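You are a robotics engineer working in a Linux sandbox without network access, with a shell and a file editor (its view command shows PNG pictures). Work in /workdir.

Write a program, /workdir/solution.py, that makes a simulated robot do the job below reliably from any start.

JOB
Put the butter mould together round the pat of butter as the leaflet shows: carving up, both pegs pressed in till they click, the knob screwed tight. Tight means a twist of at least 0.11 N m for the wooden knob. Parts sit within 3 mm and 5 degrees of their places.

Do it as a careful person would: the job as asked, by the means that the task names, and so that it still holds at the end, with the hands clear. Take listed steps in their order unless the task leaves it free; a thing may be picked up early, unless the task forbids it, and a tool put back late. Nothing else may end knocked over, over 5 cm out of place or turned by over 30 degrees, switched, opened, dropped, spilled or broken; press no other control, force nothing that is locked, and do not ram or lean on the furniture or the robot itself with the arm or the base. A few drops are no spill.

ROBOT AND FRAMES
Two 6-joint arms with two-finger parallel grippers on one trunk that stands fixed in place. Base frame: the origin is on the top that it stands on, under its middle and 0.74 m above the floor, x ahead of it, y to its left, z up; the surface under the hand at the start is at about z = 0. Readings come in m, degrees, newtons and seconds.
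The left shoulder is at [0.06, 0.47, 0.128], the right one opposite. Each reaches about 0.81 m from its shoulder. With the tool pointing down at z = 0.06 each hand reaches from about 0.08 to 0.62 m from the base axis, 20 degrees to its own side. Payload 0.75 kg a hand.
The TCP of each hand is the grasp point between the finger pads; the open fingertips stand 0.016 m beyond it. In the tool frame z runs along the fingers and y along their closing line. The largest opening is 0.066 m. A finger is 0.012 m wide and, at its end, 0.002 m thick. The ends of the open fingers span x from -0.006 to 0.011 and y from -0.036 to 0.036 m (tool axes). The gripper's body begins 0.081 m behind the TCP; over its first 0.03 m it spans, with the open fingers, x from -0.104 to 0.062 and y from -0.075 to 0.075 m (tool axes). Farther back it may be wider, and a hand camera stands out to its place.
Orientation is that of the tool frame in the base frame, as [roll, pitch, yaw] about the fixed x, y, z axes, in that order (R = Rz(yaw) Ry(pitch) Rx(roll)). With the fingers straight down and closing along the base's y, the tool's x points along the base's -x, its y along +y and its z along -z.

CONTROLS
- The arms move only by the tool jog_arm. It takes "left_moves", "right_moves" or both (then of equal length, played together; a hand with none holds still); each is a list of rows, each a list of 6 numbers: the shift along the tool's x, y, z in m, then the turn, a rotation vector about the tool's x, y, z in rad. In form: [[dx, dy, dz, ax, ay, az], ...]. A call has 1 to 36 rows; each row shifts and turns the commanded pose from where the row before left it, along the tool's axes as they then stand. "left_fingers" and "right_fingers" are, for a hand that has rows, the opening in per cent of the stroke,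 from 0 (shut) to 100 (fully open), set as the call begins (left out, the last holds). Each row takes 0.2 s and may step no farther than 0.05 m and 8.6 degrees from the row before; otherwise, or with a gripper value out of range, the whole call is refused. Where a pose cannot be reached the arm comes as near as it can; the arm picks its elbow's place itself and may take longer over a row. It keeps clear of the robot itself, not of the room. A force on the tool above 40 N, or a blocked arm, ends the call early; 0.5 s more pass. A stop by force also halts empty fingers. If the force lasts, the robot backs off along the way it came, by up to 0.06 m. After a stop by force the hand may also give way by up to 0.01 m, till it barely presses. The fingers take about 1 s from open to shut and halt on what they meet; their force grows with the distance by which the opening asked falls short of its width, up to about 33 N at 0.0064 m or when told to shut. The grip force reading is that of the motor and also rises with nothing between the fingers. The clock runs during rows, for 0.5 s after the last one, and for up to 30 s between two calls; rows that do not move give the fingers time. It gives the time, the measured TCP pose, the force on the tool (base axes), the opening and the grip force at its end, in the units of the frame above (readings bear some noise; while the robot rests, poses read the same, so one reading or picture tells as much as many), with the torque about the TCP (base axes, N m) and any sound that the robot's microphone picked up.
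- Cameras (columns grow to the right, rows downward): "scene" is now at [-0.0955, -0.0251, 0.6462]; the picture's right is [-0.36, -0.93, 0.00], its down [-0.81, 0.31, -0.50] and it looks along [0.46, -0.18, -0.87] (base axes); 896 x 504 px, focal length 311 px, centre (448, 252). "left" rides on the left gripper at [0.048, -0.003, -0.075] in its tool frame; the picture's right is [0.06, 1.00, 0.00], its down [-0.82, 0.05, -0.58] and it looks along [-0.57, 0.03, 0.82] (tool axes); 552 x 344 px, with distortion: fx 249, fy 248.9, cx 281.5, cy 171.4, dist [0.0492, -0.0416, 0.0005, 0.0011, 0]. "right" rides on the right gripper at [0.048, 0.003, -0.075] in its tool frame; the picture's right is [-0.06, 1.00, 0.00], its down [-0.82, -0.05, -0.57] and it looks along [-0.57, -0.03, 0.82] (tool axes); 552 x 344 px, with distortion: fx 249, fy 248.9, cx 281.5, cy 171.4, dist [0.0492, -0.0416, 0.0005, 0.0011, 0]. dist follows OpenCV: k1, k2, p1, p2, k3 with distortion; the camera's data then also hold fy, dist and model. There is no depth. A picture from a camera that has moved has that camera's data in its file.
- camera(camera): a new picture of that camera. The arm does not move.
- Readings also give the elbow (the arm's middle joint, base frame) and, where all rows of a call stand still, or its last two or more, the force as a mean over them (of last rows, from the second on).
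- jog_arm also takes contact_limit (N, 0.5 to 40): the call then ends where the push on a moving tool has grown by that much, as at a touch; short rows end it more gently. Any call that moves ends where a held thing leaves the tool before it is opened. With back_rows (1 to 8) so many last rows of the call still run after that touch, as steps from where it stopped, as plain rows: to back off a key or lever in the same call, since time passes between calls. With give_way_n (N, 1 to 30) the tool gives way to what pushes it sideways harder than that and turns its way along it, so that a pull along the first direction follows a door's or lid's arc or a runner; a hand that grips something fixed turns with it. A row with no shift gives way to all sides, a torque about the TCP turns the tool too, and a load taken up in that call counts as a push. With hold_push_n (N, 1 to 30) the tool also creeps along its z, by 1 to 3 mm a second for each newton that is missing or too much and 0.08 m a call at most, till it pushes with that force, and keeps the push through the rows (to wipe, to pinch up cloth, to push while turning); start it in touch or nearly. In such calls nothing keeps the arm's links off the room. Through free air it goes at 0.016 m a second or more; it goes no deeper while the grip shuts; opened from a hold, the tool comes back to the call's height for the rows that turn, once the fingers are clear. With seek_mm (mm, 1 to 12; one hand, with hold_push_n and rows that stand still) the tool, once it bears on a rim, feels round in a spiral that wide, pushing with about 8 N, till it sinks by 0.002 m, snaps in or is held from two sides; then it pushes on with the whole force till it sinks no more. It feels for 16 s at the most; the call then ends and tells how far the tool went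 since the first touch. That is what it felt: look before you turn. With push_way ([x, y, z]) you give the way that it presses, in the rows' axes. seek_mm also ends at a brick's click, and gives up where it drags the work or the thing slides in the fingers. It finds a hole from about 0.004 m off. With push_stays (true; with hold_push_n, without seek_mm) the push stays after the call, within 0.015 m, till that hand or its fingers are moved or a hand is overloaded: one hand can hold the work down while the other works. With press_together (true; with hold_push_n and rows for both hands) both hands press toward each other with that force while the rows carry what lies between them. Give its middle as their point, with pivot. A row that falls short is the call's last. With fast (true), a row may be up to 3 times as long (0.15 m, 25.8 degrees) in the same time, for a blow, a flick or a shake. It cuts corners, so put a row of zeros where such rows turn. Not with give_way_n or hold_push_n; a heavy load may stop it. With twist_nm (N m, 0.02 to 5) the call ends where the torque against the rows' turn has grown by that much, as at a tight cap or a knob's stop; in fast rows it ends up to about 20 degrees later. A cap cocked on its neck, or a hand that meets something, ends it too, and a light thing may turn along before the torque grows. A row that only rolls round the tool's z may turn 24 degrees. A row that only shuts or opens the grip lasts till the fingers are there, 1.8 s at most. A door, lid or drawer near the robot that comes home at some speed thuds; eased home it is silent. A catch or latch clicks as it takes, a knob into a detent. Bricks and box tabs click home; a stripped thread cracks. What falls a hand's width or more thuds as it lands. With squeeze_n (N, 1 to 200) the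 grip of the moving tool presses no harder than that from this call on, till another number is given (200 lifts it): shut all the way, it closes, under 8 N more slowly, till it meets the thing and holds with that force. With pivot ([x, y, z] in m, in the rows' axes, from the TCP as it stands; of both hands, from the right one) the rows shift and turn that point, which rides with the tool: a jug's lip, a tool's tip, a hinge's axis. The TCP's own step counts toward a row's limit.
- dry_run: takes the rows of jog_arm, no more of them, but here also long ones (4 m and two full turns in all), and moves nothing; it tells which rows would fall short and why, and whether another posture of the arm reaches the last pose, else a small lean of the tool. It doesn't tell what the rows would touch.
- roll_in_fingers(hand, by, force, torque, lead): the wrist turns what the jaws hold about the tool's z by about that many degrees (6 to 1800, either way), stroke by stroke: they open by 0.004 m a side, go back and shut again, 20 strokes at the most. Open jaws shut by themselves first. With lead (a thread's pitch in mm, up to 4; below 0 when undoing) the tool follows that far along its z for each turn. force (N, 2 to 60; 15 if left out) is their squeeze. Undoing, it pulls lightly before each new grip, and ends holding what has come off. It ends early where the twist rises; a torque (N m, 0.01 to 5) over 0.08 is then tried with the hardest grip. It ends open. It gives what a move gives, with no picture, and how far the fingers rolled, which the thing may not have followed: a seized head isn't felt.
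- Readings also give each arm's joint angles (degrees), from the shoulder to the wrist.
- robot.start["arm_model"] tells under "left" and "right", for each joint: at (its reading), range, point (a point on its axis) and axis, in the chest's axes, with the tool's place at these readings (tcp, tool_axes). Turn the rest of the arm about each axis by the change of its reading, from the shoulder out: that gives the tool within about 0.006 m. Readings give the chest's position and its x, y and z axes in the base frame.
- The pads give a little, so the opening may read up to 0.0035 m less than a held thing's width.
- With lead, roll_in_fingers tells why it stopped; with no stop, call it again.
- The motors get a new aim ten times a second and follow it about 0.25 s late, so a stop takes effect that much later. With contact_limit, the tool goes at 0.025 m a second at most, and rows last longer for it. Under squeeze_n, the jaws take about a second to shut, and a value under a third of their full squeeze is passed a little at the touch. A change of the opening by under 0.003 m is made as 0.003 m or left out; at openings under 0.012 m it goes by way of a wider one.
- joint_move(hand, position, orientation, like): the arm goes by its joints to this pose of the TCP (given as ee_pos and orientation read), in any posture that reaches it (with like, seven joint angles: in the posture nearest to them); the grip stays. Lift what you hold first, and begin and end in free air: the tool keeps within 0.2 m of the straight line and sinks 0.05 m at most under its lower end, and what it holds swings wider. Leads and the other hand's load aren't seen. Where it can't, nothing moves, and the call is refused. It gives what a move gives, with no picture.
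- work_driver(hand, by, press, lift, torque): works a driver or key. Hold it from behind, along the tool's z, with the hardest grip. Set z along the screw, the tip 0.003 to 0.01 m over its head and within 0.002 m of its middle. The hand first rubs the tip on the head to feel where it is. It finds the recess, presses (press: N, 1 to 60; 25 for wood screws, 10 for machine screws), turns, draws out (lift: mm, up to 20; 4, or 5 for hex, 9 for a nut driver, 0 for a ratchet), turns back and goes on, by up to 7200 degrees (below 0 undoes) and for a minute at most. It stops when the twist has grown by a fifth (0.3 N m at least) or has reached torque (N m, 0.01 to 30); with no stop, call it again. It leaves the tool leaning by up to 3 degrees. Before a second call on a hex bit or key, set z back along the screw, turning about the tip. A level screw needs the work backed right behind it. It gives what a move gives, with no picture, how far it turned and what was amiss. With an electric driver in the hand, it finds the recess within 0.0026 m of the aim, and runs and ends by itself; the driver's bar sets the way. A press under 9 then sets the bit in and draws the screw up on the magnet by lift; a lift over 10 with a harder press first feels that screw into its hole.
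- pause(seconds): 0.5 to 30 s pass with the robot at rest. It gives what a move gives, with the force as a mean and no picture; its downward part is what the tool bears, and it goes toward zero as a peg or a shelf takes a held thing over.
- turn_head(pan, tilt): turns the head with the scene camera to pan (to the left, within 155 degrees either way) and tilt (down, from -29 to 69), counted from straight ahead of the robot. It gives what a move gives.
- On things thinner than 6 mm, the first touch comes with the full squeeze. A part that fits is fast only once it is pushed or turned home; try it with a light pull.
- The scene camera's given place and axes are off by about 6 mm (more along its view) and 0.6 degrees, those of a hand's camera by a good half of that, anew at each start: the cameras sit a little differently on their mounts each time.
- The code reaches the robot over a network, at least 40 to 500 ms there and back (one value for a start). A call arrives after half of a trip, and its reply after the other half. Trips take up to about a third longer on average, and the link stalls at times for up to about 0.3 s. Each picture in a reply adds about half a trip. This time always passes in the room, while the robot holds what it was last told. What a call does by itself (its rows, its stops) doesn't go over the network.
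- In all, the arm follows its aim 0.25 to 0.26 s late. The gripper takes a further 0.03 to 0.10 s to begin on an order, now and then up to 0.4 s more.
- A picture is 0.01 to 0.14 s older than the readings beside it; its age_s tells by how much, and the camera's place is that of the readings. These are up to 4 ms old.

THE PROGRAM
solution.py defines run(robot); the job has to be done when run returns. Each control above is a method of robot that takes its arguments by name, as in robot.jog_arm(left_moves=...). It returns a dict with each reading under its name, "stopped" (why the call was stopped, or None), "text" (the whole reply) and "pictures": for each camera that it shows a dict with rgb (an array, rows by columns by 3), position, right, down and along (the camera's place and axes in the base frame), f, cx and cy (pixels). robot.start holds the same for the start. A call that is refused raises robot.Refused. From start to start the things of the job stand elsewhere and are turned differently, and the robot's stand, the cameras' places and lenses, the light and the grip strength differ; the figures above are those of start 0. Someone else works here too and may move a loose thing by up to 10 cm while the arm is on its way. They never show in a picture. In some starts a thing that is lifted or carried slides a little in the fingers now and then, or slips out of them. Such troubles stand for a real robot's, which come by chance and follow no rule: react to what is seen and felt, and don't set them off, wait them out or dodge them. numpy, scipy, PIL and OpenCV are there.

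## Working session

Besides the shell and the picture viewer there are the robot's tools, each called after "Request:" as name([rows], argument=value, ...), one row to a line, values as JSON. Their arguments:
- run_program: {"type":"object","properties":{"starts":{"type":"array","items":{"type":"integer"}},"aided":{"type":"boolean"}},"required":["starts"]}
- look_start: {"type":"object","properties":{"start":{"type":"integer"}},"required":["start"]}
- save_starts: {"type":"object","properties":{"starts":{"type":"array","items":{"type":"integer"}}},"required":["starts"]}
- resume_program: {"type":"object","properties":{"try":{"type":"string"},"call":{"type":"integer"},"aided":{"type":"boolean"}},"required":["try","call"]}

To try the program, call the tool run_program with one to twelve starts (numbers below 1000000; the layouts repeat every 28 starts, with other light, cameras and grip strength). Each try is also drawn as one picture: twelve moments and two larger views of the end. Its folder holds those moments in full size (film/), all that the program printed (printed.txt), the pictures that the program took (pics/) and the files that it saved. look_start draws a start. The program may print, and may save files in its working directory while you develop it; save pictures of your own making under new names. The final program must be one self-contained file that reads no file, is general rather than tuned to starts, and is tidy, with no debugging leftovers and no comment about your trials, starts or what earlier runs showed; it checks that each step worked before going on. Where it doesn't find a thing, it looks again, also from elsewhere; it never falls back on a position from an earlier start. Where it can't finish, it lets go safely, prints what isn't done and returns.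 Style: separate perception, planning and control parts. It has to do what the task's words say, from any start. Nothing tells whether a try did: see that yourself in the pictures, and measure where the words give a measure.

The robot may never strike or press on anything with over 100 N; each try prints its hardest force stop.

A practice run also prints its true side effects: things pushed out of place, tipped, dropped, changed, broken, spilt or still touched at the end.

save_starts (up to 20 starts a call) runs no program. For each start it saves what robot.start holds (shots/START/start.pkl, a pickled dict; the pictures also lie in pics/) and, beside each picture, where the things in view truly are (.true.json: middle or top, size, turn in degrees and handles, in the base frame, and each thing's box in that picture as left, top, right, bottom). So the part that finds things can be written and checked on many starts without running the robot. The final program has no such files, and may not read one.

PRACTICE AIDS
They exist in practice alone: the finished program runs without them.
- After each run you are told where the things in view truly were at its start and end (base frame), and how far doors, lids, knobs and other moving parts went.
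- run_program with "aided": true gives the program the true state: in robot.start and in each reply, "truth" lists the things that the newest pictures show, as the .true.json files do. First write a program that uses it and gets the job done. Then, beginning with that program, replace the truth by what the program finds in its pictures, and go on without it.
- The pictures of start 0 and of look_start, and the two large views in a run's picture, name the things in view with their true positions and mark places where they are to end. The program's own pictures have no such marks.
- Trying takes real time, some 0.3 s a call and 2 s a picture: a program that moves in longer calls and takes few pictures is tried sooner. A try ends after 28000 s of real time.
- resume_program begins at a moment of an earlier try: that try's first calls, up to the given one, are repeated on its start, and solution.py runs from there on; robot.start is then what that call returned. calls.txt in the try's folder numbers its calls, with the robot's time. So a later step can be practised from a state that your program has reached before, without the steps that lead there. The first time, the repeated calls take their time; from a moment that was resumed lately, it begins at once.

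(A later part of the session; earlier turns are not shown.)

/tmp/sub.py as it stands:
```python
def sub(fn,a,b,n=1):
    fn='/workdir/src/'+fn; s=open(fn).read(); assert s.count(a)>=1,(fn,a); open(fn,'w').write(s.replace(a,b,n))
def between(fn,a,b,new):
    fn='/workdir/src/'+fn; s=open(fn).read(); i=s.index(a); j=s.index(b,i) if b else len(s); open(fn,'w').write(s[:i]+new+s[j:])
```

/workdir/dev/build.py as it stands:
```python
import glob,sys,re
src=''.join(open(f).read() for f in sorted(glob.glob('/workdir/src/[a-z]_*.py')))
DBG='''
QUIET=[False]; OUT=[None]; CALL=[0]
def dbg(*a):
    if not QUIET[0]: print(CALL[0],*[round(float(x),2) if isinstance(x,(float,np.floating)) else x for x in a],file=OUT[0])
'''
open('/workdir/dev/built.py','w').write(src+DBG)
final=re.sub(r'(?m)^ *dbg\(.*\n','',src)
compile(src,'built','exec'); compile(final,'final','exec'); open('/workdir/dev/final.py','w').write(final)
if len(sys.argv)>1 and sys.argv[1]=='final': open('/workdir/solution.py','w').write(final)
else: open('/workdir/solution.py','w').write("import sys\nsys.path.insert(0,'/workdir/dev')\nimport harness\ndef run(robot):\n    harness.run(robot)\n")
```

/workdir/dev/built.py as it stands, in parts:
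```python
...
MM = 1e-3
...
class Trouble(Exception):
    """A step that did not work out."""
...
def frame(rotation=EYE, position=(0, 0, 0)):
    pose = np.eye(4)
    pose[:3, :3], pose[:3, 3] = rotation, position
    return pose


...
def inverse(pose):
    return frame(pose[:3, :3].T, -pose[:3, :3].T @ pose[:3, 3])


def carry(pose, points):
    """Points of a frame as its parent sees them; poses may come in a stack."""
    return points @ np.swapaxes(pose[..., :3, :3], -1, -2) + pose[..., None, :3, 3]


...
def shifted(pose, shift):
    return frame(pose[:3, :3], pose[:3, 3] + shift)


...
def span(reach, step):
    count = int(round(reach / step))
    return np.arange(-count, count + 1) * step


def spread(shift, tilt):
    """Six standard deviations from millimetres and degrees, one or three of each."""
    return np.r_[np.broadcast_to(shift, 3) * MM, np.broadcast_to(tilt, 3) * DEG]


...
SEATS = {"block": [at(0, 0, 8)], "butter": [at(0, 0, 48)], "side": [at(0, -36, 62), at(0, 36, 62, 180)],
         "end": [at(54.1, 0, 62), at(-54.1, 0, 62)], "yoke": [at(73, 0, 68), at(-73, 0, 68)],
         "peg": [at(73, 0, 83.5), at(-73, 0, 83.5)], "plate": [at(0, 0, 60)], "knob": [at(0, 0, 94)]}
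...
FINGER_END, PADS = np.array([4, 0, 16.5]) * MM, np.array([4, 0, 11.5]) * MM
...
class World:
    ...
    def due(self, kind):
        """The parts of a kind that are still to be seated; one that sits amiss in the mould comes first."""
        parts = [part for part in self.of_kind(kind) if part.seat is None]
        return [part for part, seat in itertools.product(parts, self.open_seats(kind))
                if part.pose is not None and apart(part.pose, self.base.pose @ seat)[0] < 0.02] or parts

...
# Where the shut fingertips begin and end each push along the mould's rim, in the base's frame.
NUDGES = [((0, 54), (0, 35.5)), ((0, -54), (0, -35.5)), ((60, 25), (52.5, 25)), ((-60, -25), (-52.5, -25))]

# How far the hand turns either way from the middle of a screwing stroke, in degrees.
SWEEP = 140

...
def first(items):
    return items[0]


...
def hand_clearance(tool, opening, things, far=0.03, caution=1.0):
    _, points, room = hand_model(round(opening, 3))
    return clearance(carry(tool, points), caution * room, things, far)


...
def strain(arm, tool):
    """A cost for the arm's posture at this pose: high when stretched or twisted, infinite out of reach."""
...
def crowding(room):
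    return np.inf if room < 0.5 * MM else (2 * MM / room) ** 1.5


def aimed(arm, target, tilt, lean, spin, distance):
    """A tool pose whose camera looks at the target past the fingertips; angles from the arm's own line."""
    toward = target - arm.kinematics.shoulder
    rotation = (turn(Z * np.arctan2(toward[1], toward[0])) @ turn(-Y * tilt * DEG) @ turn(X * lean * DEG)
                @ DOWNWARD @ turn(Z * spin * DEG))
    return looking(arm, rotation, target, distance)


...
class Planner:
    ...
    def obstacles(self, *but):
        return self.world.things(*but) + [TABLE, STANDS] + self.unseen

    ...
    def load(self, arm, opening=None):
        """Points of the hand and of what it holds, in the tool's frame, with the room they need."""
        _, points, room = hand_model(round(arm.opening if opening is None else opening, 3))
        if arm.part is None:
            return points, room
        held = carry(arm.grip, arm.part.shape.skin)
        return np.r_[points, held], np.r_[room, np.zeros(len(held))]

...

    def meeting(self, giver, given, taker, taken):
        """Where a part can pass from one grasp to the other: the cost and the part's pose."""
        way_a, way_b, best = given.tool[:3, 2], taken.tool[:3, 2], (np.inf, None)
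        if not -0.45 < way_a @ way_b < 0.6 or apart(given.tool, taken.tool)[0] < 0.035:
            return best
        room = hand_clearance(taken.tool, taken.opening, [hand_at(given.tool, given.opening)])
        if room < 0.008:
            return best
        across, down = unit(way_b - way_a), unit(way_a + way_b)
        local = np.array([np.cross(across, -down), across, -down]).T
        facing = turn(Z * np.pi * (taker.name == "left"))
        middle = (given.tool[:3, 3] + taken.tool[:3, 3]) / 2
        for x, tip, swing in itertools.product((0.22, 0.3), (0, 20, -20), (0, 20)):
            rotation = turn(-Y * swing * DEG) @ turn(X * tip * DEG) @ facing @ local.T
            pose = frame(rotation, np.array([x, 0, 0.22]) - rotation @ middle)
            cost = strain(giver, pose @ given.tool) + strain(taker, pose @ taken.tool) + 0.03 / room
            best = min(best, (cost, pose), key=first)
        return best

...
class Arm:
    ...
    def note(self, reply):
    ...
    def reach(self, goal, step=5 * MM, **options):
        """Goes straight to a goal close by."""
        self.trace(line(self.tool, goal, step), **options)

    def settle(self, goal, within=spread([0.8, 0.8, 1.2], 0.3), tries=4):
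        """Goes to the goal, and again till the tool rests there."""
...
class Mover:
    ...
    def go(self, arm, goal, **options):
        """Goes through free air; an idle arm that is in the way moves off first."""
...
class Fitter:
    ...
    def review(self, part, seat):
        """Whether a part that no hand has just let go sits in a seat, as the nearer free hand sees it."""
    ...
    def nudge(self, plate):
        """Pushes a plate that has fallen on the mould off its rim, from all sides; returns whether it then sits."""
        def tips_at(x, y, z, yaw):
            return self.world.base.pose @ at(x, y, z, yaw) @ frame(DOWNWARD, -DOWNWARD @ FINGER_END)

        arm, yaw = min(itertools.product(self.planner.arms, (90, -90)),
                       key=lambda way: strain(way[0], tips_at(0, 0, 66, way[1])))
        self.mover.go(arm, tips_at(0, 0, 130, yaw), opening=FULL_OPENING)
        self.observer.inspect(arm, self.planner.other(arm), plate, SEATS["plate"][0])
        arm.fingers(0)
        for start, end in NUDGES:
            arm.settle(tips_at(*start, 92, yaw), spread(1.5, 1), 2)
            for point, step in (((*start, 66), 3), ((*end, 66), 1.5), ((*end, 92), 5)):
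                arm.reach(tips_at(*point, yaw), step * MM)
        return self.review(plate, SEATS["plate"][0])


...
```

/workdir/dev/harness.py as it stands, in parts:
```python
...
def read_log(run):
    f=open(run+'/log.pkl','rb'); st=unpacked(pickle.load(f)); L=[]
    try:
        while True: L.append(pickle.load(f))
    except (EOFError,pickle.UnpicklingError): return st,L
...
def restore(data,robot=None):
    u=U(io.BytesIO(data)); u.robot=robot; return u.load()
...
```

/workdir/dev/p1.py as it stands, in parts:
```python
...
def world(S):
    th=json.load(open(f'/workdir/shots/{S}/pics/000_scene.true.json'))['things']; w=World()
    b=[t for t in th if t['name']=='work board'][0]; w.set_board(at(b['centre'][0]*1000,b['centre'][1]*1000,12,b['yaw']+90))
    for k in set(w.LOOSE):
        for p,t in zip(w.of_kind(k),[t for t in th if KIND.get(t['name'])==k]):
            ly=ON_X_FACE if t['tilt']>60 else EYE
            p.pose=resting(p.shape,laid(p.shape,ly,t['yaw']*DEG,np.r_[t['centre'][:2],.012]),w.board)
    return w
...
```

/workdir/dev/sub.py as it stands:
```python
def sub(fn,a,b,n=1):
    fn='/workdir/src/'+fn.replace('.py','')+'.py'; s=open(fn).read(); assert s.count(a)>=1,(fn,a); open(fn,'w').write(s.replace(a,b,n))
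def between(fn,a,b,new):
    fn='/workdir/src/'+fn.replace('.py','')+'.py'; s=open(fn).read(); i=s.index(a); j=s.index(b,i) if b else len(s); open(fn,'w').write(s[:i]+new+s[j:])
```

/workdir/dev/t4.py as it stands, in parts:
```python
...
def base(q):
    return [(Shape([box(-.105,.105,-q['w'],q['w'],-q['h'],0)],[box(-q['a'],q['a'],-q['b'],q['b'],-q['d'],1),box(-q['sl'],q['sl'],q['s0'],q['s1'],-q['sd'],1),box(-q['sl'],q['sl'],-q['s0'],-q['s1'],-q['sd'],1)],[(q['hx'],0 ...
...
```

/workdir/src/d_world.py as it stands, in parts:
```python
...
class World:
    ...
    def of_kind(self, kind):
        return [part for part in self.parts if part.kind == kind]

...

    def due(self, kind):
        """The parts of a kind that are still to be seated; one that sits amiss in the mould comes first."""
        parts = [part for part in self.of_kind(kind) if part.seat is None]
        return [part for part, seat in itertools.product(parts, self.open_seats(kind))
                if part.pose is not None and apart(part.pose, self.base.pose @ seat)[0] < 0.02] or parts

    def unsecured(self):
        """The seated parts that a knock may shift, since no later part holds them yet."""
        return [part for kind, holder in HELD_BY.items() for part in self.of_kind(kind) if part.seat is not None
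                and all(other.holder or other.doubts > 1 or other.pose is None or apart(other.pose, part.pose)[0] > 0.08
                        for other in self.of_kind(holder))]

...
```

```bash
cd /workdir; for s in 143 145 181; do echo == $s; n=$(grep -n "DROPPED plate" runs/065_start$s/dbg.txt | head -1 | cut -d: -f1); sed -n "$n,+32p" runs/065_start$s/dbg.txt | grep -v "anchored\|fuse\|confirm" | cut -c1-150; done; grep -h "SEATED plate" runs/065*/dbg.txt
```

```text
== 143
757 DROPPED plate [307.22  25.   138.53]
757 MISHAP dropped on purpose
772 fits 0.52/320 0.64/173 0.00/0 0.00/0
772 base [-0.61 -0.89 -0.36  0.    0.45 -0.42]
774 settle [ 0.99 -0.17  1.09 -0.03  0.12  0.29]
778 settle [-0.74 -1.08  2.1  -0.45 -0.19 -0.08]
779 settle [ 1.15 -0.39 -0.09 -0.03 -0.1  -0.07]
783 settle [-0.04  0.83  0.45  0.27 -0.14 -0.03]
787 settle [  5.66 -10.42   4.52   0.01  -0.08  -0.01]
787 MISHAP something is in the way of the left arm
798 fits 0.79/317 0.95/125 0.00/0 0.00/0
798 base [-0.1   0.45  0.9   0.26 -0.91  0.63]
800 settle [ 0.39  0.17  0.13  0.12  0.04 -0.07]
804 settle [-0.41 -0.31 -1.89 -0.02  0.03 -0.03]
805 settle [ 0.52  1.82  1.11  0.2   0.13 -0.09]
809 settle [ 0.6   0.43  2.   -0.41 -0.29  0.24]
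810 settle [ 0.47 -0.47  0.15 -0.29 -0.09  0.13]
814 settle [  3.67 -11.51   0.12   0.1    0.17   0.04]
814 MISHAP something is in the way of the left arm
825 fits 0.76/306 0.96/123 0.00/0 0.00/0
== 145
570 DROPPED plate [322.11 -12.82 131.68]
570 MISHAP dropped on purpose
585 fits 0.83/309 0.85/167 0.00/0 0.00/0
585 base [-1.36  0.45  0.51 -0.12  0.58  0.37]
587 settle [-0.12  0.28  1.4  -0.01  0.13 -0.04]
591 settle [ 0.21  1.54  0.28 -0.05 -0.15 -0.03]
592 settle [ 0.34 -0.59 -5.15 -0.35  0.25 -0.07]
596 settle [ 1.58  4.96 10.85  0.94 -0.43  0.38]
596 MISHAP something is in the way of the right arm
607 fits 0.84/316 0.98/166 0.00/0 0.00/0
607 base [-0.07 -0.07 -0.07 -0.16  0.05 -0.06]
609 settle [-0.5   0.27  1.18  0.13 -0.04  0.09]
613 settle [ 0.8   0.51  1.03  0.4  -0.01 -0.22]
617 settle [ 2.97  5.42 13.07  1.28 -0.48 -0.08]
617 MISHAP something is in the way of the right arm
628 fits 0.82/309 0.97/166 0.00/0 0.00/0
628 base [-0.27  0.09 -0.15  0.06  0.2  -0.03]
630 settle [ 0.25 -0.15  1.87  0.18  0.07 -0.02]
631 settle [-0.57  0.54  1.45  0.18 -0.22 -0.13]
635 settle [ 0.86  1.35  0.19  0.14 -0.21 -0.02]
== 181
881 DROPPED plate [319.98  -1.19 126.14]
881 MISHAP dropped on purpose
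895 fits 0.63/325 0.66/189 0.00/0 0.00/0
895 base [-0.35  2.53  1.06  0.56  0.44  0.07]
897 settle [-1.25  0.6   2.52 -0.09 -0.05  0.19]
898 settle [ 0.68  0.8   1.22 -0.19 -0.06  0.2 ]
902 settle [  7.86 -13.44   6.42  -0.12  -0.04  -0.26]
902 MISHAP something is in the way of the left arm
913 fits 0.62/326 0.76/112 0.00/0 0.00/0
913 base [ 0.1  -0.13 -0.1  -0.14  0.12 -0.03]
915 settle [ 0.11  0.45  1.75 -0.25 -0.01  0.07]
916 settle [ 0.4  -0.04  0.4   0.06 -0.1   0.16]
920 settle [  5.75 -14.2   14.77  -0.86  -0.31  -0.1 ]
920 MISHAP something is in the way of the left arm
931 fits 0.64/340 0.68/195 0.00/0 0.00/0
931 base [-0.18  0.22 -0.08  0.2   0.07 -0.04]
933 settle [-0.24 -0.54  1.39 -0.06  0.07  0.03]
937 settle [  7.83 -13.6    7.58  -0.18  -0.11   0.08]
937 MISHAP something is in the way of the left arm
582 SEATED plate [-2.64  0.96  6.25  0.04 -0.18  0.08] [2.68 1.03 6.42]
703 SEATED plate [ 2.68  2.88  7.76  0.4   1.54 -0.69] [3.05 3.46 9.28]
684 SEATED plate [-1.34  0.68  7.    0.25  0.09 -0.09] [1.39 0.75 7.2 ]
911 SEATED plate [-2.07  1.    8.45  0.31  1.03 -0.15] [2.16 1.13 9.49]
610 SEATED plate [ 3.09  2.06  4.91 -0.33 -0.27  0.09] [3.14 2.13 5.31]
675 SEATED plate [-3.92  2.65  6.01  0.01  0.07 -0.02] [3.93 2.67 6.07]
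681 SEATED plate [ 0.74  2.01  7.42 -0.6   0.14 -0.07] [0.77 2.08 7.85]
1018 SEATED plate [ 1.25  1.45  2.76  0.4  -0.2   0.07] [1.29 1.51 3.14]
```

```bash
cd /workdir; n=$(grep -n "DROPPED" runs/065_start140/dbg.txt | head -1 | cut -d: -f1); sed -n "$n,+230p" runs/065_start140/dbg.txt | grep -v "anchored\|fuse\|confirm\|settle\|align\|search\|grip\| base \|fits" | cut -c1-150 | head -90
```

```text
235 DROPPED end [ 318.07 -127.34  177.53]
235 MISHAP dropped on purpose
244 hint end [ 345. -135.   40.]
264 polished 0.71/35 0.66/114 0.39/117 0.63/75 0.40/86 [ 298.55 -137.12  121.7 ] [-0.26  0.66  0.71]
264 polished 0.66/34 0.68/119 0.64/116 0.77/72 0.62/189 [ 345.15 -121.21  120.34] [0.37 0.68 0.63]
264 polished 0.39/102 0.61/102 0.29/136 0.49/48 0.19/35 [ 297.56 -135.44  121.12] [ 0.09 -0.71  0.69]
264 merits [0.51 0.64 0.39] [0.26 0.27 0.24]
264 FOUND end 0.64 [ 345.15 -121.21  120.34] [0.37 0.68 0.63]
264 ROUTE end 0.72 right -1.00 False
267 spot end 0.98 102 [ 0.34 -0.45 -0.27 -0.04  0.24 -0.28]
270 spot end 0.92 101 [-0.1   0.35 -0.14  0.06 -0.93  0.24]
273 spot end 0.9 101 [-0.03  0.17 -0.2  -0.14 -0.26 -0.05]
275 shut 6.8 miss [-0.4   0.53 -0.79 -0.04  0.01 -0.2 ]
277 held 0.83 68 [-2.    0.36  4.91  0.04 -6.98 -0.27]
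285 SEATED side [-3.28  4.28 -0.51 -2.81 -0.15  0.72] [3.36 5.43 1.01]
289 SEATED side [-5.08 -0.8  -2.42  0.06 -0.56  0.27] [5.11 1.22 3.3 ]
297 MISHAP the side has been knocked out of its place
304 hint side [ 325. -125.   40.]
324 polished 0.72/225 0.74/239 0.75/189 0.84/168 0.87/120 [277.59 -56.27  93.92] [0.   0.07 1.  ]
324 polished 0.34/166 0.44/382 0.60/120 0.40/269 0.67/108 [282.08 -56.17  32.49] [ 0.   -0.07 -1.  ]
324 polished 0.50/209 0.51/229 0.61/203 0.50/178 0.75/130 [281.62 -56.28  32.32] [-0.    0.07 -1.  ]
324 polished 0.66/186 0.61/393 0.82/102 0.62/259 0.90/92 [277.91 -56.15  93.76] [-0.   -0.07  1.  ]
324 polished 0.51/208 0.50/231 0.62/205 0.50/179 0.75/131 [281.57 -56.29  32.34] [-0.    0.07 -1.  ]
324 polished 0.66/185 0.60/393 0.83/102 0.61/259 0.89/92 [277.9  -56.16  93.77] [-0.   -0.07  1.  ]
324 polished 0.72/225 0.75/239 0.75/189 0.84/168 0.88/120 [277.61 -56.26  93.92] [0.   0.07 1.  ]
324 polished 0.33/166 0.44/382 0.60/120 0.40/268 0.68/107 [282.05 -56.12  32.31] [ 0.   -0.07 -1.  ]
324 polished 0.26/179 0.39/247 0.60/58 0.48/182 0.27/152 [277.2  -55.95  93.33] [ 0.02 -0.16  0.99]
324 polished 0.24/164 0.32/368 0.25/57 0.20/225 0.27/98 [266.98 -56.48  30.21] [-0.    0.19 -0.98]
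324 polished 0.27/168 0.27/235 0.47/57 0.16/116 0.21/131 [263.49 -58.34  31.52] [-0.03 -0.23 -0.97]
324 polished 0.30/162 0.31/394 0.58/67 0.16/225 0.25/116 [277.11 -55.88  92.64] [-0.02  0.31  0.95]
324 merits [0.76 0.45 0.55 0.65 0.55 0.65 0.76 0.45 0.37 0.26 0.25 0.28] [0.13 0.08 0.1  0.1  0.11 0.1  0.13 0.08 0.08 0.06 0.06 0.05]
324 FOUND side 0.76 [277.61 -56.26  93.92] [0.   0.07 1.  ]
324 hint end [125.   5.  40.]
343 polished 0.93/60 0.88/181 0.89/264 0.87/181 0.78/269 [133.87   2.23  62.14] [-0.  0.  1.]
343 polished 0.95/59 0.89/181 0.89/264 0.54/181 0.76/269 [134.04   1.65  62.16] [-0.01  0.    1.  ]
343 polished 0.94/60 0.88/181 0.89/264 0.86/181 0.77/269 [133.9    2.24  62.19] [-0.  0.  1.]
343 merits [0.84 0.77 0.84] [0.61 0.57 0.55]
343 FOUND end 0.84 [133.87   2.23  62.14] [-0.  0.  1.]
343 ROUTE side 0.91 right -1.00 False
346 spot side 0.93 206 [ 0.43 -0.33  0.22 -0.25 -0.3  -0.1 ]
349 spot side 0.88 159 [-0.23  0.3  -0.62  0.44 -0.41  0.08]
351 spot side 0.84 157 [-0.39  0.53 -0.57  0.02  0.08 -0.03]
353 shut 11.2 miss [-0.41 -0.41 -0.16  0.03 -0.16 -0.17]
355 held 0.71 130 [ 1.88  0.37 -1.56  0.2   0.13  0.04]
357 watch 20 1.14
361 stands [ -3.81 -23.3   23.91  21.42   1.04  -1.57]
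364 stands [  0.3  -19.43  15.79  18.5    3.04  -0.93]
370 stands [  2.27 -19.59   7.49  15.25   1.55  -0.72]
370 sunk 1.85 of 5.0
374 stands [ -2.4  -19.26  13.07  17.63   2.82  -1.02]
383 stands [  1.92 -19.19   7.42  15.04   1.33  -1.01]
383 sunk 1.89 of 5.4
387 stands [  1.04 -20.37  12.99  17.9    2.88  -0.75]
393 stands [  2.31 -19.3    8.1   14.7    1.61  -0.51]
393 sunk 1.4 of 5.4
397 stands [ -0.38 -20.45  13.79  17.92   2.96  -1.  ]
404 stands [  2.06 -19.86   7.45  15.3    1.36  -0.51]
404 sunk 1.76 of 6.0
```

```bash
cd /workdir; cat > /tmp/t26.py <<'EOF'
exec(open('/workdir/dev/load.py').read()); import harness,built
np.set_printoptions(precision=1,suppress=True)
for run,a,b,arm in (('065_start145',583,597,1),('065_start181',893,903,0),('065_start143',779,788,0)):
    st,L=harness.read_log('/workdir/runs/'+run); job=None
    for n,name,kw,r,snap in L:
        if snap and n<=a+3: job=harness.restore(snap)
        if a<=n<=b and name!='camera':
            A=job.arms[arm]; A.note(r); T=inverse(job.world.base.pose)@A.tool
            print(run[-3:],n,name,len(kw.get(A.name+'_moves',[])),carry(T,FINGER_END[None])[0]*1000,A.force,np.array(r[A.name+'_joint angles']),r.get('stopped'),r['text'][:0])
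EOF
python /tmp/t26.py
```

```text
145 583 joint_move 0 [  1.    0.6 129.4] [ 5.1 12.3  4.9] [ 61.3  39.1   0.   40.6  -2.3 101.6  59.3] None 
145 586 jog_arm 1 [  0.6   1.  127.2] [-4.4 -5.7 -5.4] [ 61.3  39.1   0.   41.   -2.3 101.4  59.3] None 
145 587 jog_arm 15 [ 0.  54.3 91.7] [-0.6 -0.9 -0.5] [66.4 31.5  0.  61.2 -2.  89.  64. ] None 
145 588 jog_arm 11 [ 0.9 54.8 66.9] [ 4.2 11.4  1.5] [66.4 32.2  0.  64.7 -2.  84.8 64. ] None 
145 589 jog_arm 15 [ 0.1 36.3 66. ] [ 1.5  0.9 -1.3] [64.5 33.9  0.  61.9 -2.  85.9 62.1] None 
145 590 jog_arm 8 [ 0.2 36.  90.1] [-1.3 -2.3 -3. ] [64.5 33.6  0.  57.8 -2.  90.3 62.2] None 
145 591 jog_arm 20 [ -0.5 -53.3  91.7] [-1.4 -2.4 -0.9] [ 56.2  49.    0.   29.4  -1.8 103.3  53.9] None 
145 592 jog_arm 3 [  1.7 -53.4  97.1] [-10.6 -16.   -5.4] [ 56.3  49.6   0.   27.1  -1.9 104.4  53.9] None 
145 593 jog_arm 13 [  1.5 -52.7  60.9] [-4.3 -6.6 -3.6] [56.3 48.3  0.  36.6 -1.9 97.1 53.9] None 
145 594 jog_arm 15 [  1.1 -35.4  61.5] [10.2 17.5  4.3] [57.9 44.5  0.  43.6 -2.  93.8 55.6] None 
145 595 jog_arm 9 [  0.7 -34.9  91.2] [ -7.5 -13.1  -4.5] [57.9 44.8  0.  37.3 -1.9 99.6 55.5] None 
145 596 jog_arm 20 [55.2 27.7 81.9] [-0.1 -1.  -3.4] [ 66.2  57.3   0.   15.2  -1.9 110.1  64.2] None 
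145 597 pause 0 [55.3 27.7 82.8] [-0.6 -0.9 -4.1] [ 66.2  57.3   0.   15.1  -1.9 110.1  64.2] None 
181 893 joint_move 0 [ -0.1  -0.9 127.5] [ 2.  -4.5 -0.3] [ 61.9  41.3   0.   37.1  -1.9 102.5 -27.5] None 
181 896 jog_arm 1 [ -0.   -0.5 124. ] [ 10.1 -19.9   6.6] [ 61.9  41.2   0.   38.   -2.  101.9 -27.5] None 
181 897 jog_arm 15 [ 1.5 55.1 91.1] [ 5.5 -8.5  0.8] [ 58.6  27.8   0.   67.7  -1.7  86.  -30.8] None 
181 898 jog_arm 3 [-0.4 54.9 92.4] [ 4.7 -7.4  2.4] [ 58.8  27.6   0.   67.7  -1.7  86.2 -30.7] None 
181 899 jog_arm 11 [-0.7 56.5 69.4] [-2.6  3.6 -2.4] [ 58.8  28.    0.   71.6  -1.8  81.9 -30.5] None 
181 900 jog_arm 15 [-1.4 37.1 70.2] [-3.3  4.9 -1.6] [ 59.9  31.5   0.   65.5  -1.7  84.4 -29.4] None 
181 901 jog_arm 7 [-0.1 37.6 90.2] [  7.8 -13.9   2.4] [ 59.8  31.4   0.   61.8  -1.8  88.5 -29.3] None 
181 902 jog_arm 20 [ -7.4 -38.8  86.3] [ 1.2 -1.5 -1.1] [ 64.3  58.6   0.   11.8  -1.7 111.  -24.8] None 
181 903 pause 0 [ -7.4 -38.7  86.2] [-0.4 -1.1 -0.7] [ 64.3  58.6   0.   11.9  -1.7 111.  -24.8] None 
143 779 jog_arm 3 [ -0.9 -52.9  91.3] [-5.7  7.4 -4.6] [53.8 42.2  0.  42.6  3.9 96.9 53.6] None 
143 780 jog_arm 11 [ -1.9 -53.8  64.7] [ 3.5 -4.8 -0.5] [53.8 41.8  0.  48.4  3.9 91.2 53.3] None 
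143 781 jog_arm 15 [ -1.3 -35.7  65.3] [ 6.9 -7.9  1.4] [55.3 38.9  0.  53.6  3.8 89.2 55.2] None 
143 782 jog_arm 8 [ -1.  -35.6  90.1] [ 0.1 -0.1 -0.6] [55.3 38.9  0.  48.8  3.9 94.  54.9] None 
143 783 jog_arm 20 [58.4 24.4 91.4] [ 5.  -7.9  2.4] [57.6 19.4  0.  80.9  4.1 81.2 57.3] None 
143 784 jog_arm 11 [59.  24.7 66.5] [ 1.5 -3.4 -0.5] [57.5 20.1  0.  84.6  4.1 76.6 57.1] None 
143 785 jog_arm 7 [51.5 25.  66. ] [ 2.6 -3.8  0.9] [58.1 21.5  0.  82.7  4.  77.4 57.7] None 
143 786 jog_arm 8 [52.4 25.1 91. ] [ 4.6 -5.6  1.4] [58.1 20.4  0.  79.4  3.9 81.8 57.9] None 
143 787 jog_arm 27 [-50.7 -19.   86.8] [ 0.9  0.  -1.6] [ 59.4  57.8   0.   13.6   4.  110.2  59.1] None 
143 788 pause 0 [-50.8 -19.1  87.2] [ 0.7 -0.5 -1.8] [ 59.4  57.8   0.   13.6   3.9 110.3  59.1] None 
```

View /workdir/runs/065_start140/film.png

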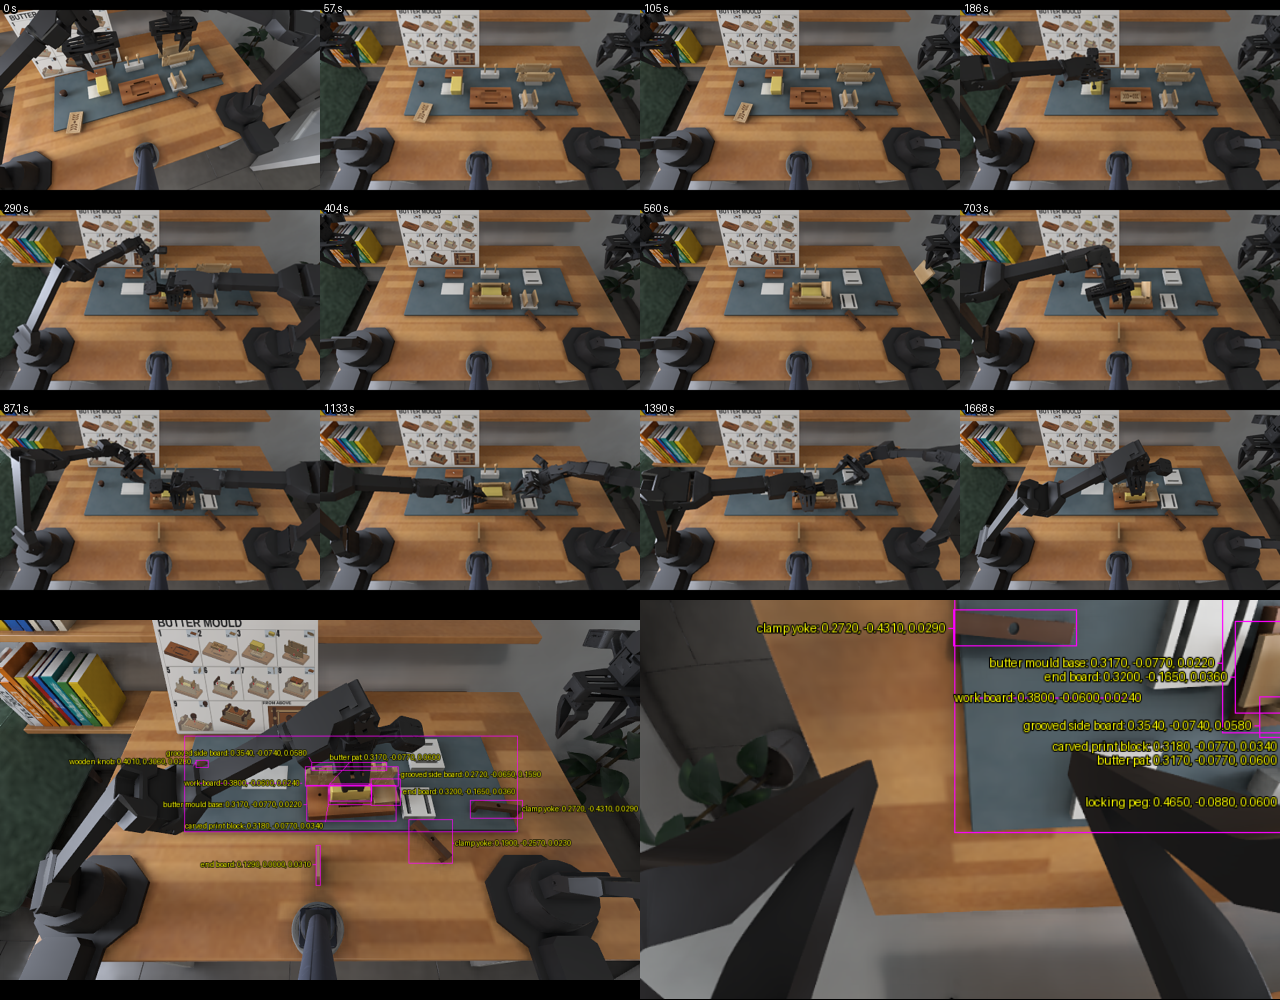

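```bash
cd /workdir; grep -E "MISHAP|EVENT|SEATED|ROUTE|FOUND|DROPPED|DONE" runs/065_start140/dbg.txt | cut -c1-150; cat > /tmp/t24.py <<'EOF'
exec(open('/workdir/dev/load.py').read()); import harness,built
st,L=harness.read_log('/workdir/runs/'+sys.argv[1]); print([(e[0],e[2]['camera'][0]) for e in L if e[1]=='camera' and int(sys.argv[2])<=e[0]<=int(sys.argv[3])])
EOF
python /tmp/t24.py 065_start140 230 375
```

```text
46 ROUTE block 1.99 left -0.98 False
81 SEATED block [ 0.25  0.49 -0.    0.06  0.01 -0.09] [0.3  0.57 0.04]
81 DONE block
87 ROUTE butter 0.91 left -0.94 False
117 SEATED butter [-1.14  0.93  0.    0.03  0.04 -0.2 ] [1.23 1.09 0.05]
117 DONE butter
123 ROUTE side 0.73 right -1.00 False
161 SEATED side [-0.4   0.6  -0.29 -0.02  0.03 -0.17] [0.42 0.88 0.34]
161 DONE side
167 ROUTE side 1.25 right -0.98 False
205 SEATED side [ 0.23 -0.28 -0.36  0.08  0.02 -0.2 ] [0.26 0.59 0.4 ]
205 DONE side
211 ROUTE end 0.56 right -1.00 False
235 DROPPED end [ 318.07 -127.34  177.53]
235 MISHAP dropped on purpose
264 FOUND end 0.64 [ 345.15 -121.21  120.34] [0.37 0.68 0.63]
264 ROUTE end 0.72 right -1.00 False
285 SEATED side [-3.28  4.28 -0.51 -2.81 -0.15  0.72] [3.36 5.43 1.01]
289 SEATED side [-5.08 -0.8  -2.42  0.06 -0.56  0.27] [5.11 1.22 3.3 ]
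297 MISHAP the side has been knocked out of its place
324 FOUND side 0.76 [277.61 -56.26  93.92] [0.   0.07 1.  ]
343 FOUND end 0.84 [133.87   2.23  62.14] [-0.  0.  1.]
343 ROUTE side 0.91 right -1.00 False
430 MISHAP the side finds no way in
434 ROUTE side 1.56 right -0.98 False
514 MISHAP the side finds no way in
518 ROUTE side 25.28 right -0.92 left -0.64 False
613 MISHAP the side finds no way in
648 FOUND side 0.84 [  89.17 -110.1     5.92] [ 0.  1. -0.]
648 ROUTE side 21.28 right 0.00 left -0.94 False
756 MISHAP the side finds no way in
760 ROUTE side 0.56 left -0.98 False
834 MISHAP the side finds no way in
838 ROUTE side 4.78 left -1.00 False
840 MISHAP the left arm has no free path
843 ROUTE side 4.78 left -1.00 False
843 MISHAP the left arm has no free path
[(230, 'r'), (231, 'l'), (244, 's'), (247, 'l'), (250, 'l'), (255, 'r'), (258, 'r'), (262, 'r'), (267, 'r'), (270, 'r'), (273, 'r'), (277, 'r'), (281, 's'), (284, 'l'), (285, 'r'), (288, 'l'), (289, 'r'), (304, 's'), (307, 'l'), (310, 'l'), (315, 'r'), (318, 'r'), (322, 'r'), (327, 'l'), (330, 'l'), (333, 'l'), (338, 'r'), (341, 'r'), (346, 'r'), (349, 'r'), (351, 'r'), (355, 'r'), (360, 'r'), (361, 'l'), (363, 'r'), (364, 'l'), (369, 'r'), (370, 'l'), (373, 'r'), (374, 'l')]
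```

```bash
cd /workdir; cat > /tmp/e5.py <<'EOF'
exec(open('/workdir/dev/sub.py').read())
between('h_job','''        def tips_at(x, y, z, yaw):''','''        return self.review(plate, SEATS["plate"][0])''','''        for points in NUDGES:
            arm, (start, end) = self.planner.push(plate, carry(self.world.base.pose, points))
            self.mover.go(arm, shifted(start, Z * 0.04), opening=0)
            arm.settle(shifted(start, Z * 0.016), spread(1.5, 1), 2)
            for tool, step in ((start, 3), (end, 1.5), (shifted(end, Z * 0.04), 5)):
                arm.reach(tool, step * MM)
''')
between('f_planning','NUDGES = ','\n# How far the hand turns','''NUDGES = [np.array(points) * [way, way, 1] * MM for points in ([(0, 54, 66), (0, 34, 66)], [(60, 25, 66), (52, 25, 66)])
          for way in (1, -1)]
''')
sub('f_planning','''    def meeting(self, giver''','''    def push(self, part, points):
        """The arm and the tool's poses that take the shut fingertips through the points, to push the part."""
        things, options = self.obstacles(part), []
        for arm, tilt, spin in itertools.product(self.arms, (0, 15, 30), span(150, 30)):
            rotation = aimed(arm, points[0], tilt, 0, spin, 0)[:3, :3]
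            tools = [frame(rotation, point - rotation @ FINGER_END) for point in points]
            cost = max(strain(arm, shifted(tool, Z * 0.02)) + crowding(hand_clearance(tool, 0, things)) for tool in tools)
            options.append((cost + tilt / 30, arm, tools))
        cost, arm, tools = min(options, key=first)
        if not np.isfinite(cost):
            raise Trouble(f"the {part.kind} cannot be pushed")
        return arm, tools

    def meeting(self, giver''')
between('d_world','''    def due(self, kind):''','''    def unsecured(self):''','''    def due(self, kind):
        """The parts of a kind that are still to be seated; one that lies on the mould or amiss in it comes first."""
        parts = [part for part in self.of_kind(kind) if part.seat is None]
        return [part for part in parts if part.pose is not None and self.base.pose is not None
                and np.all(np.abs(inverse(self.base.pose) @ part.pose)[:2, 3] < self.base.shape.bounds[1, :2])] or parts

''')
EOF
python /tmp/e5.py; python dev/build.py; python dev/lint.py; cat > /tmp/t27.py <<'EOF'
exec(open('/workdir/dev/load.py').read()); import harness,built,glob
built.dbg=lambda *a:None
for d in sorted(glob.glob('/workdir/runs/06[025]*')):
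    try: n,snap=pickle.load(open(d+'/ck_s10.pkl','rb'))
    except: continue
    job=harness.restore(snap); plate=job.world.of_kind('plate')[0]; out=[]
    for pts in built.NUDGES:
        try:
            arm,tools=job.planner.push(plate,carry(job.world.base.pose,pts)); out.append(f"{arm.name[0]} {built.strain(arm,tools[0]):.1f} {tools[0][2,2]:.2f} {min(built.hand_clearance(t,0,job.planner.obstacles(plate)) for t in tools)*1000:.1f}")
        except built.Trouble as e: out.append('NONE')
    print(d[-12:],' | '.join(out))
EOF
python /tmp/t27.py
```

```text
undefined set()
unused set()
long [1858] 2760
060_start164 l 0.0 -1.00 3.5 | l 0.0 -1.00 3.5 | r 0.5 -0.87 2.0 | l 0.1 -0.97 1.7
060_start165 r 0.0 -1.00 3.5 | r 0.0 -1.00 3.5 | r 0.1 -0.97 2.1 | r 0.1 -1.00 1.7
060_start166 r 0.0 -1.00 3.5 | l 0.0 -1.00 3.5 | r 0.0 -0.97 1.8 | r 0.0 -0.97 1.8
060_start167 r 0.0 -1.00 3.5 | l 0.1 -0.97 2.7 | r 0.1 -0.97 2.4 | r 0.1 -1.00 1.1
060_start168 r 0.0 -1.00 3.5 | r 0.0 -1.00 3.5 | r 0.1 -0.97 2.4 | l 0.4 -0.87 1.5
060_start169 l 0.0 -1.00 3.5 | r 0.1 -1.00 3.5 | r 0.1 -0.97 2.1 | r 0.1 -1.00 1.7
060_start170 l 0.0 -1.00 3.5 | l 0.0 -1.00 3.5 | r 0.1 -0.97 1.9 | l 0.1 -0.97 2.4
060_start171 l 0.0 -1.00 3.5 | l 0.3 -1.00 3.5 | l 0.1 -1.00 1.6 | l 0.1 -0.97 2.3
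060_start172 r 0.0 -1.00 3.5 | r 0.0 -1.00 3.5 | r 0.1 -0.97 2.4 | l 0.4 -0.87 1.5
060_start173 r 0.0 -1.00 3.5 | l 0.2 -0.97 3.0 | r 0.1 -0.97 2.4 | r 0.1 -1.00 1.1
060_start174 r 0.0 -1.00 3.5 | r 0.0 -1.00 3.5 | r 0.1 -0.97 2.0 | l 0.1 -0.97 2.3
060_start175 l 0.0 -1.00 3.5 | l 0.0 -1.00 3.5 | l 0.1 -1.00 1.6 | l 0.1 -0.97 2.3
062_start164 l 0.0 -1.00 3.5 | l 0.0 -1.00 3.5 | l 0.1 -1.00 1.1 | l 0.1 -0.97 2.0
062_start176 r 0.0 -1.00 3.5 | r 0.0 -1.00 3.5 | r 0.1 -0.97 2.4 | l 0.4 -0.87 1.5
062_start177 r 0.0 -1.00 3.5 | r 0.0 -1.00 3.5 | l 0.1 -0.97 1.1 | r 0.0 -1.00 1.3
062_start178 r 0.0 -1.00 3.5 | l 0.2 -0.97 3.0 | r 0.0 -1.00 1.2 | r 0.0 -0.97 1.6
062_start179 r 0.0 -1.00 3.5 | r 0.0 -1.00 3.5 | r 0.1 -0.97 2.2 | r 0.1 -1.00 1.3
062_start180 l 0.0 -1.00 3.5 | l 0.0 -1.00 3.5 | r 0.1 -0.87 1.4 | l 0.2 -0.97 1.8
062_start181 l 0.0 -1.00 3.5 | r 0.0 -1.00 3.4 | l 0.0 -0.97 2.1 | r 0.0 -1.00 1.2
062_start182 r 0.0 -1.00 3.5 | r 0.0 -1.00 3.5 | r 0.1 -0.97 2.3 | r 0.1 -1.00 1.2
062_start183 r 0.0 -1.00 3.5 | r 0.0 -1.00 3.5 | r 0.1 -0.97 2.4 | r 0.1 -1.00 1.0
062_start184 r 0.0 -1.00 3.5 | r 0.0 -1.00 3.5 | r 0.1 -0.97 2.4 | r 0.1 -1.00 1.0
062_start185 l 0.0 -1.00 3.5 | l 0.0 -1.00 3.5 | l 0.0 -1.00 1.1 | l 0.0 -1.00 0.9
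062_start186 l 0.0 -1.00 3.5 | r 0.1 -1.00 3.5 | r 0.1 -0.97 2.1 | r 0.1 -1.00 1.7
065_start141 r 0.0 -1.00 3.5 | r 0.0 -1.00 3.5 | r 0.1 -0.97 2.1 | r 0.1 -1.00 1.7
065_start142 l 0.0 -1.00 3.5 | l 0.0 -1.00 3.5 | r 0.1 -0.97 2.0 | l 0.1 -0.97 2.4
065_start143 l 0.0 -1.00 3.5 | l 0.2 -1.00 3.5 | l 0.1 -1.00 1.7 | l 0.1 -0.97 2.4
065_start144 r 0.0 -1.00 3.4 | r 0.0 -1.00 3.5 | r 0.1 -0.97 2.4 | l 0.4 -0.87 1.5
065_start145 r 0.0 -1.00 3.5 | l 0.2 -0.97 3.0 | r 0.1 -0.97 2.4 | r 0.1 -1.00 1.1
065_start146 r 0.0 -1.00 3.5 | r 0.0 -1.00 3.5 | r 0.1 -0.97 2.1 | r 0.1 -1.00 1.6
065_start147 l 0.0 -1.00 3.5 | l 0.0 -1.00 3.5 | l 0.1 -1.00 1.6 | l 0.1 -0.97 2.3
065_start148 r 0.0 -1.00 3.5 | r 0.0 -1.00 3.5 | r 0.1 -0.97 2.3 | l 0.4 -0.87 1.5
065_start149 r 0.0 -1.00 3.5 | r 0.0 -1.00 3.5 | r 0.0 -0.97 1.0 | r 0.0 -1.00 1.3
065_start150 r 0.0 -1.00 3.5 | l 0.2 -0.97 3.0 | r 0.0 -1.00 1.3 | r 0.0 -0.97 1.6
065_start181 l 0.0 -1.00 3.5 | r 0.0 -1.00 3.5 | l 0.0 -0.97 2.0 | r 0.0 -0.97 1.2
```

```bash
cd /workdir && grep -n "cost = max(strain" -B30 -A15 src/f_planning.py
```

```text
455-        seat, options = self.world.base.pose @ place, []
456-        for signs in mouth.choices:
457-            pose = seat @ mouth.pose(signs, 0) @ tool
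458-            cost = strain(arm, pose) + 0.5 * strain(arm, shifted(pose, Z * HOVER)) + 3 * (1 + pose[2, 2])
459-            options.append((cost, signs))
460-        return sorted(options)
461-
462-    def put(self, arm, part, grasp, seat):
463-        """The cost of seating the part with this grasp, and the part's pose in the base's frame then."""
464-        options = []
465-        for alike in ALIKE[part.kind] if all(mouth.admits(inverse(grasp.tool)) for mouth in MOUTHS[part.kind]) else ():
466-            tool = self.world.base.pose @ seat @ alike @ grasp.tool
467-            if tool[2, 2] < (-0.99 if part.kind == "knob" else -0.55) and np.isfinite(strain(arm, tool)):
468-                entries = [self.corners(arm, grasp.tool, seat @ alike, mouth)[0][0] for mouth in MOUTHS[part.kind]]
469-                entry = max(entries or [strain(arm, shifted(tool, Z * (ENTRY[part.kind] + HOVER)))])
470-                options.append((strain(arm, tool) + 0.5 * entry, tool, seat @ alike))
471-        best, things = (np.inf, None), self.obstacles(part)
472-        for cost, tool, place in sorted(options, key=first):
473-            if cost < best[0]:
474-                tool = shifted(tool, Z * LET_GO.get(part.kind, 0))
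475-                cost += min(crowding(hand_clearance(tool, grasp.release, things) + MM), 100)
476-                best = min(best, (cost, place), key=first)
477-        return best
478-
479-    def push(self, part, points):
480-        """The arm and the tool's poses that take the shut fingertips through the points, to push the part."""
481-        things, options = self.obstacles(part), []
482-        for arm, tilt, spin in itertools.product(self.arms, (0, 15, 30), span(150, 30)):
483-            rotation = aimed(arm, points[0], tilt, 0, spin, 0)[:3, :3]
484-            tools = [frame(rotation, point - rotation @ FINGER_END) for point in points]
485:            cost = max(strain(arm, shifted(tool, Z * 0.02)) + crowding(hand_clearance(tool, 0, things)) for tool in tools)
486-            options.append((cost + tilt / 30, arm, tools))
487-        cost, arm, tools = min(options, key=first)
488-        if not np.isfinite(cost):
489-            raise Trouble(f"the {part.kind} cannot be pushed")
490-        return arm, tools
491-
492-    def meeting(self, giver, given, taker, taken):
493-        """Where a part can pass from one grasp to the other: the cost and the part's pose."""
494-        way_a, way_b, best = given.tool[:3, 2], taken.tool[:3, 2], (np.inf, None)
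495-        if not -0.45 < way_a @ way_b < 0.6 or apart(given.tool, taken.tool)[0] < 0.035:
496-            return best
497-        room = hand_clearance(taken.tool, taken.opening, [hand_at(given.tool, given.opening)])
498-        if room < 0.008:
499-            return best
500-        across, down = unit(way_b - way_a), unit(way_a + way_b)
```

```bash
cd /workdir && python - <<'E'
exec(open('/workdir/dev/sub.py').read())
sub('f_planning','''            cost = max(strain(arm, shifted(tool, Z * 0.02)) + crowding(hand_clearance(tool, 0, things)) for tool in tools)
            options.append((cost + tilt / 30, arm, tools))
''','''            costs = [strain(arm, shifted(tool, Z * 0.02)) + crowding(hand_clearance(tool, 0, things)) for tool in tools]
            options.append((max(costs) + tilt / 30, arm, tools))
''')
E
python dev/build.py && python dev/lint.py; cat dev/exp.py; ls runs | tail -3
```

```text
undefined set()
unused set()
long [] 2760
from built import *
import built,harness,time,pickle
from harness import save
S=spread(1,1)
RESUME=None
DROP=dict(block=.15,butter=.15,side=.15,end=.15,yoke=.15,peg=.15,plate=1,knob=.3)
rng=np.random.default_rng()
state={'armed':False}
hover0=Fitter.hover
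def hover(f,arm,seat):
    place=hover0(f,arm,seat)
    if state['armed']:
        state['armed']=False
        arm.reach(shifted(arm.tool,np.r_[rng.normal(size=2)*.002,-rng.uniform(0,.012)]))
        arm.jog([arm.command]*3,min(.066,arm.taken.width+.006),squeeze_n=200); arm.wait(1); arm.reach(shifted(arm.tool,Z*.012)); 
        built.dbg('DROPPED',arm.part.kind,(arm.tool@arm.grip)[:3,3]*1000)
        raise Trouble('dropped on purpose')
    return place
Fitter.hover=hover
def main(job):
    if not hasattr(job,'done'):
        job.persist(job.calibrate); job.done=0; save(job,'cal')
    job.world.__dict__.setdefault('jostled',False)
    while job.world.undone() and job.done<18:
        state.update(armed=rng.random()<DROP[job.world.undone()[0]])
        job.persist(job.step); job.done+=1; save(job,f's{job.done}')
    job.clear_hands(); print('ALL DONE')
065_start149
065_start150
065_start181
```

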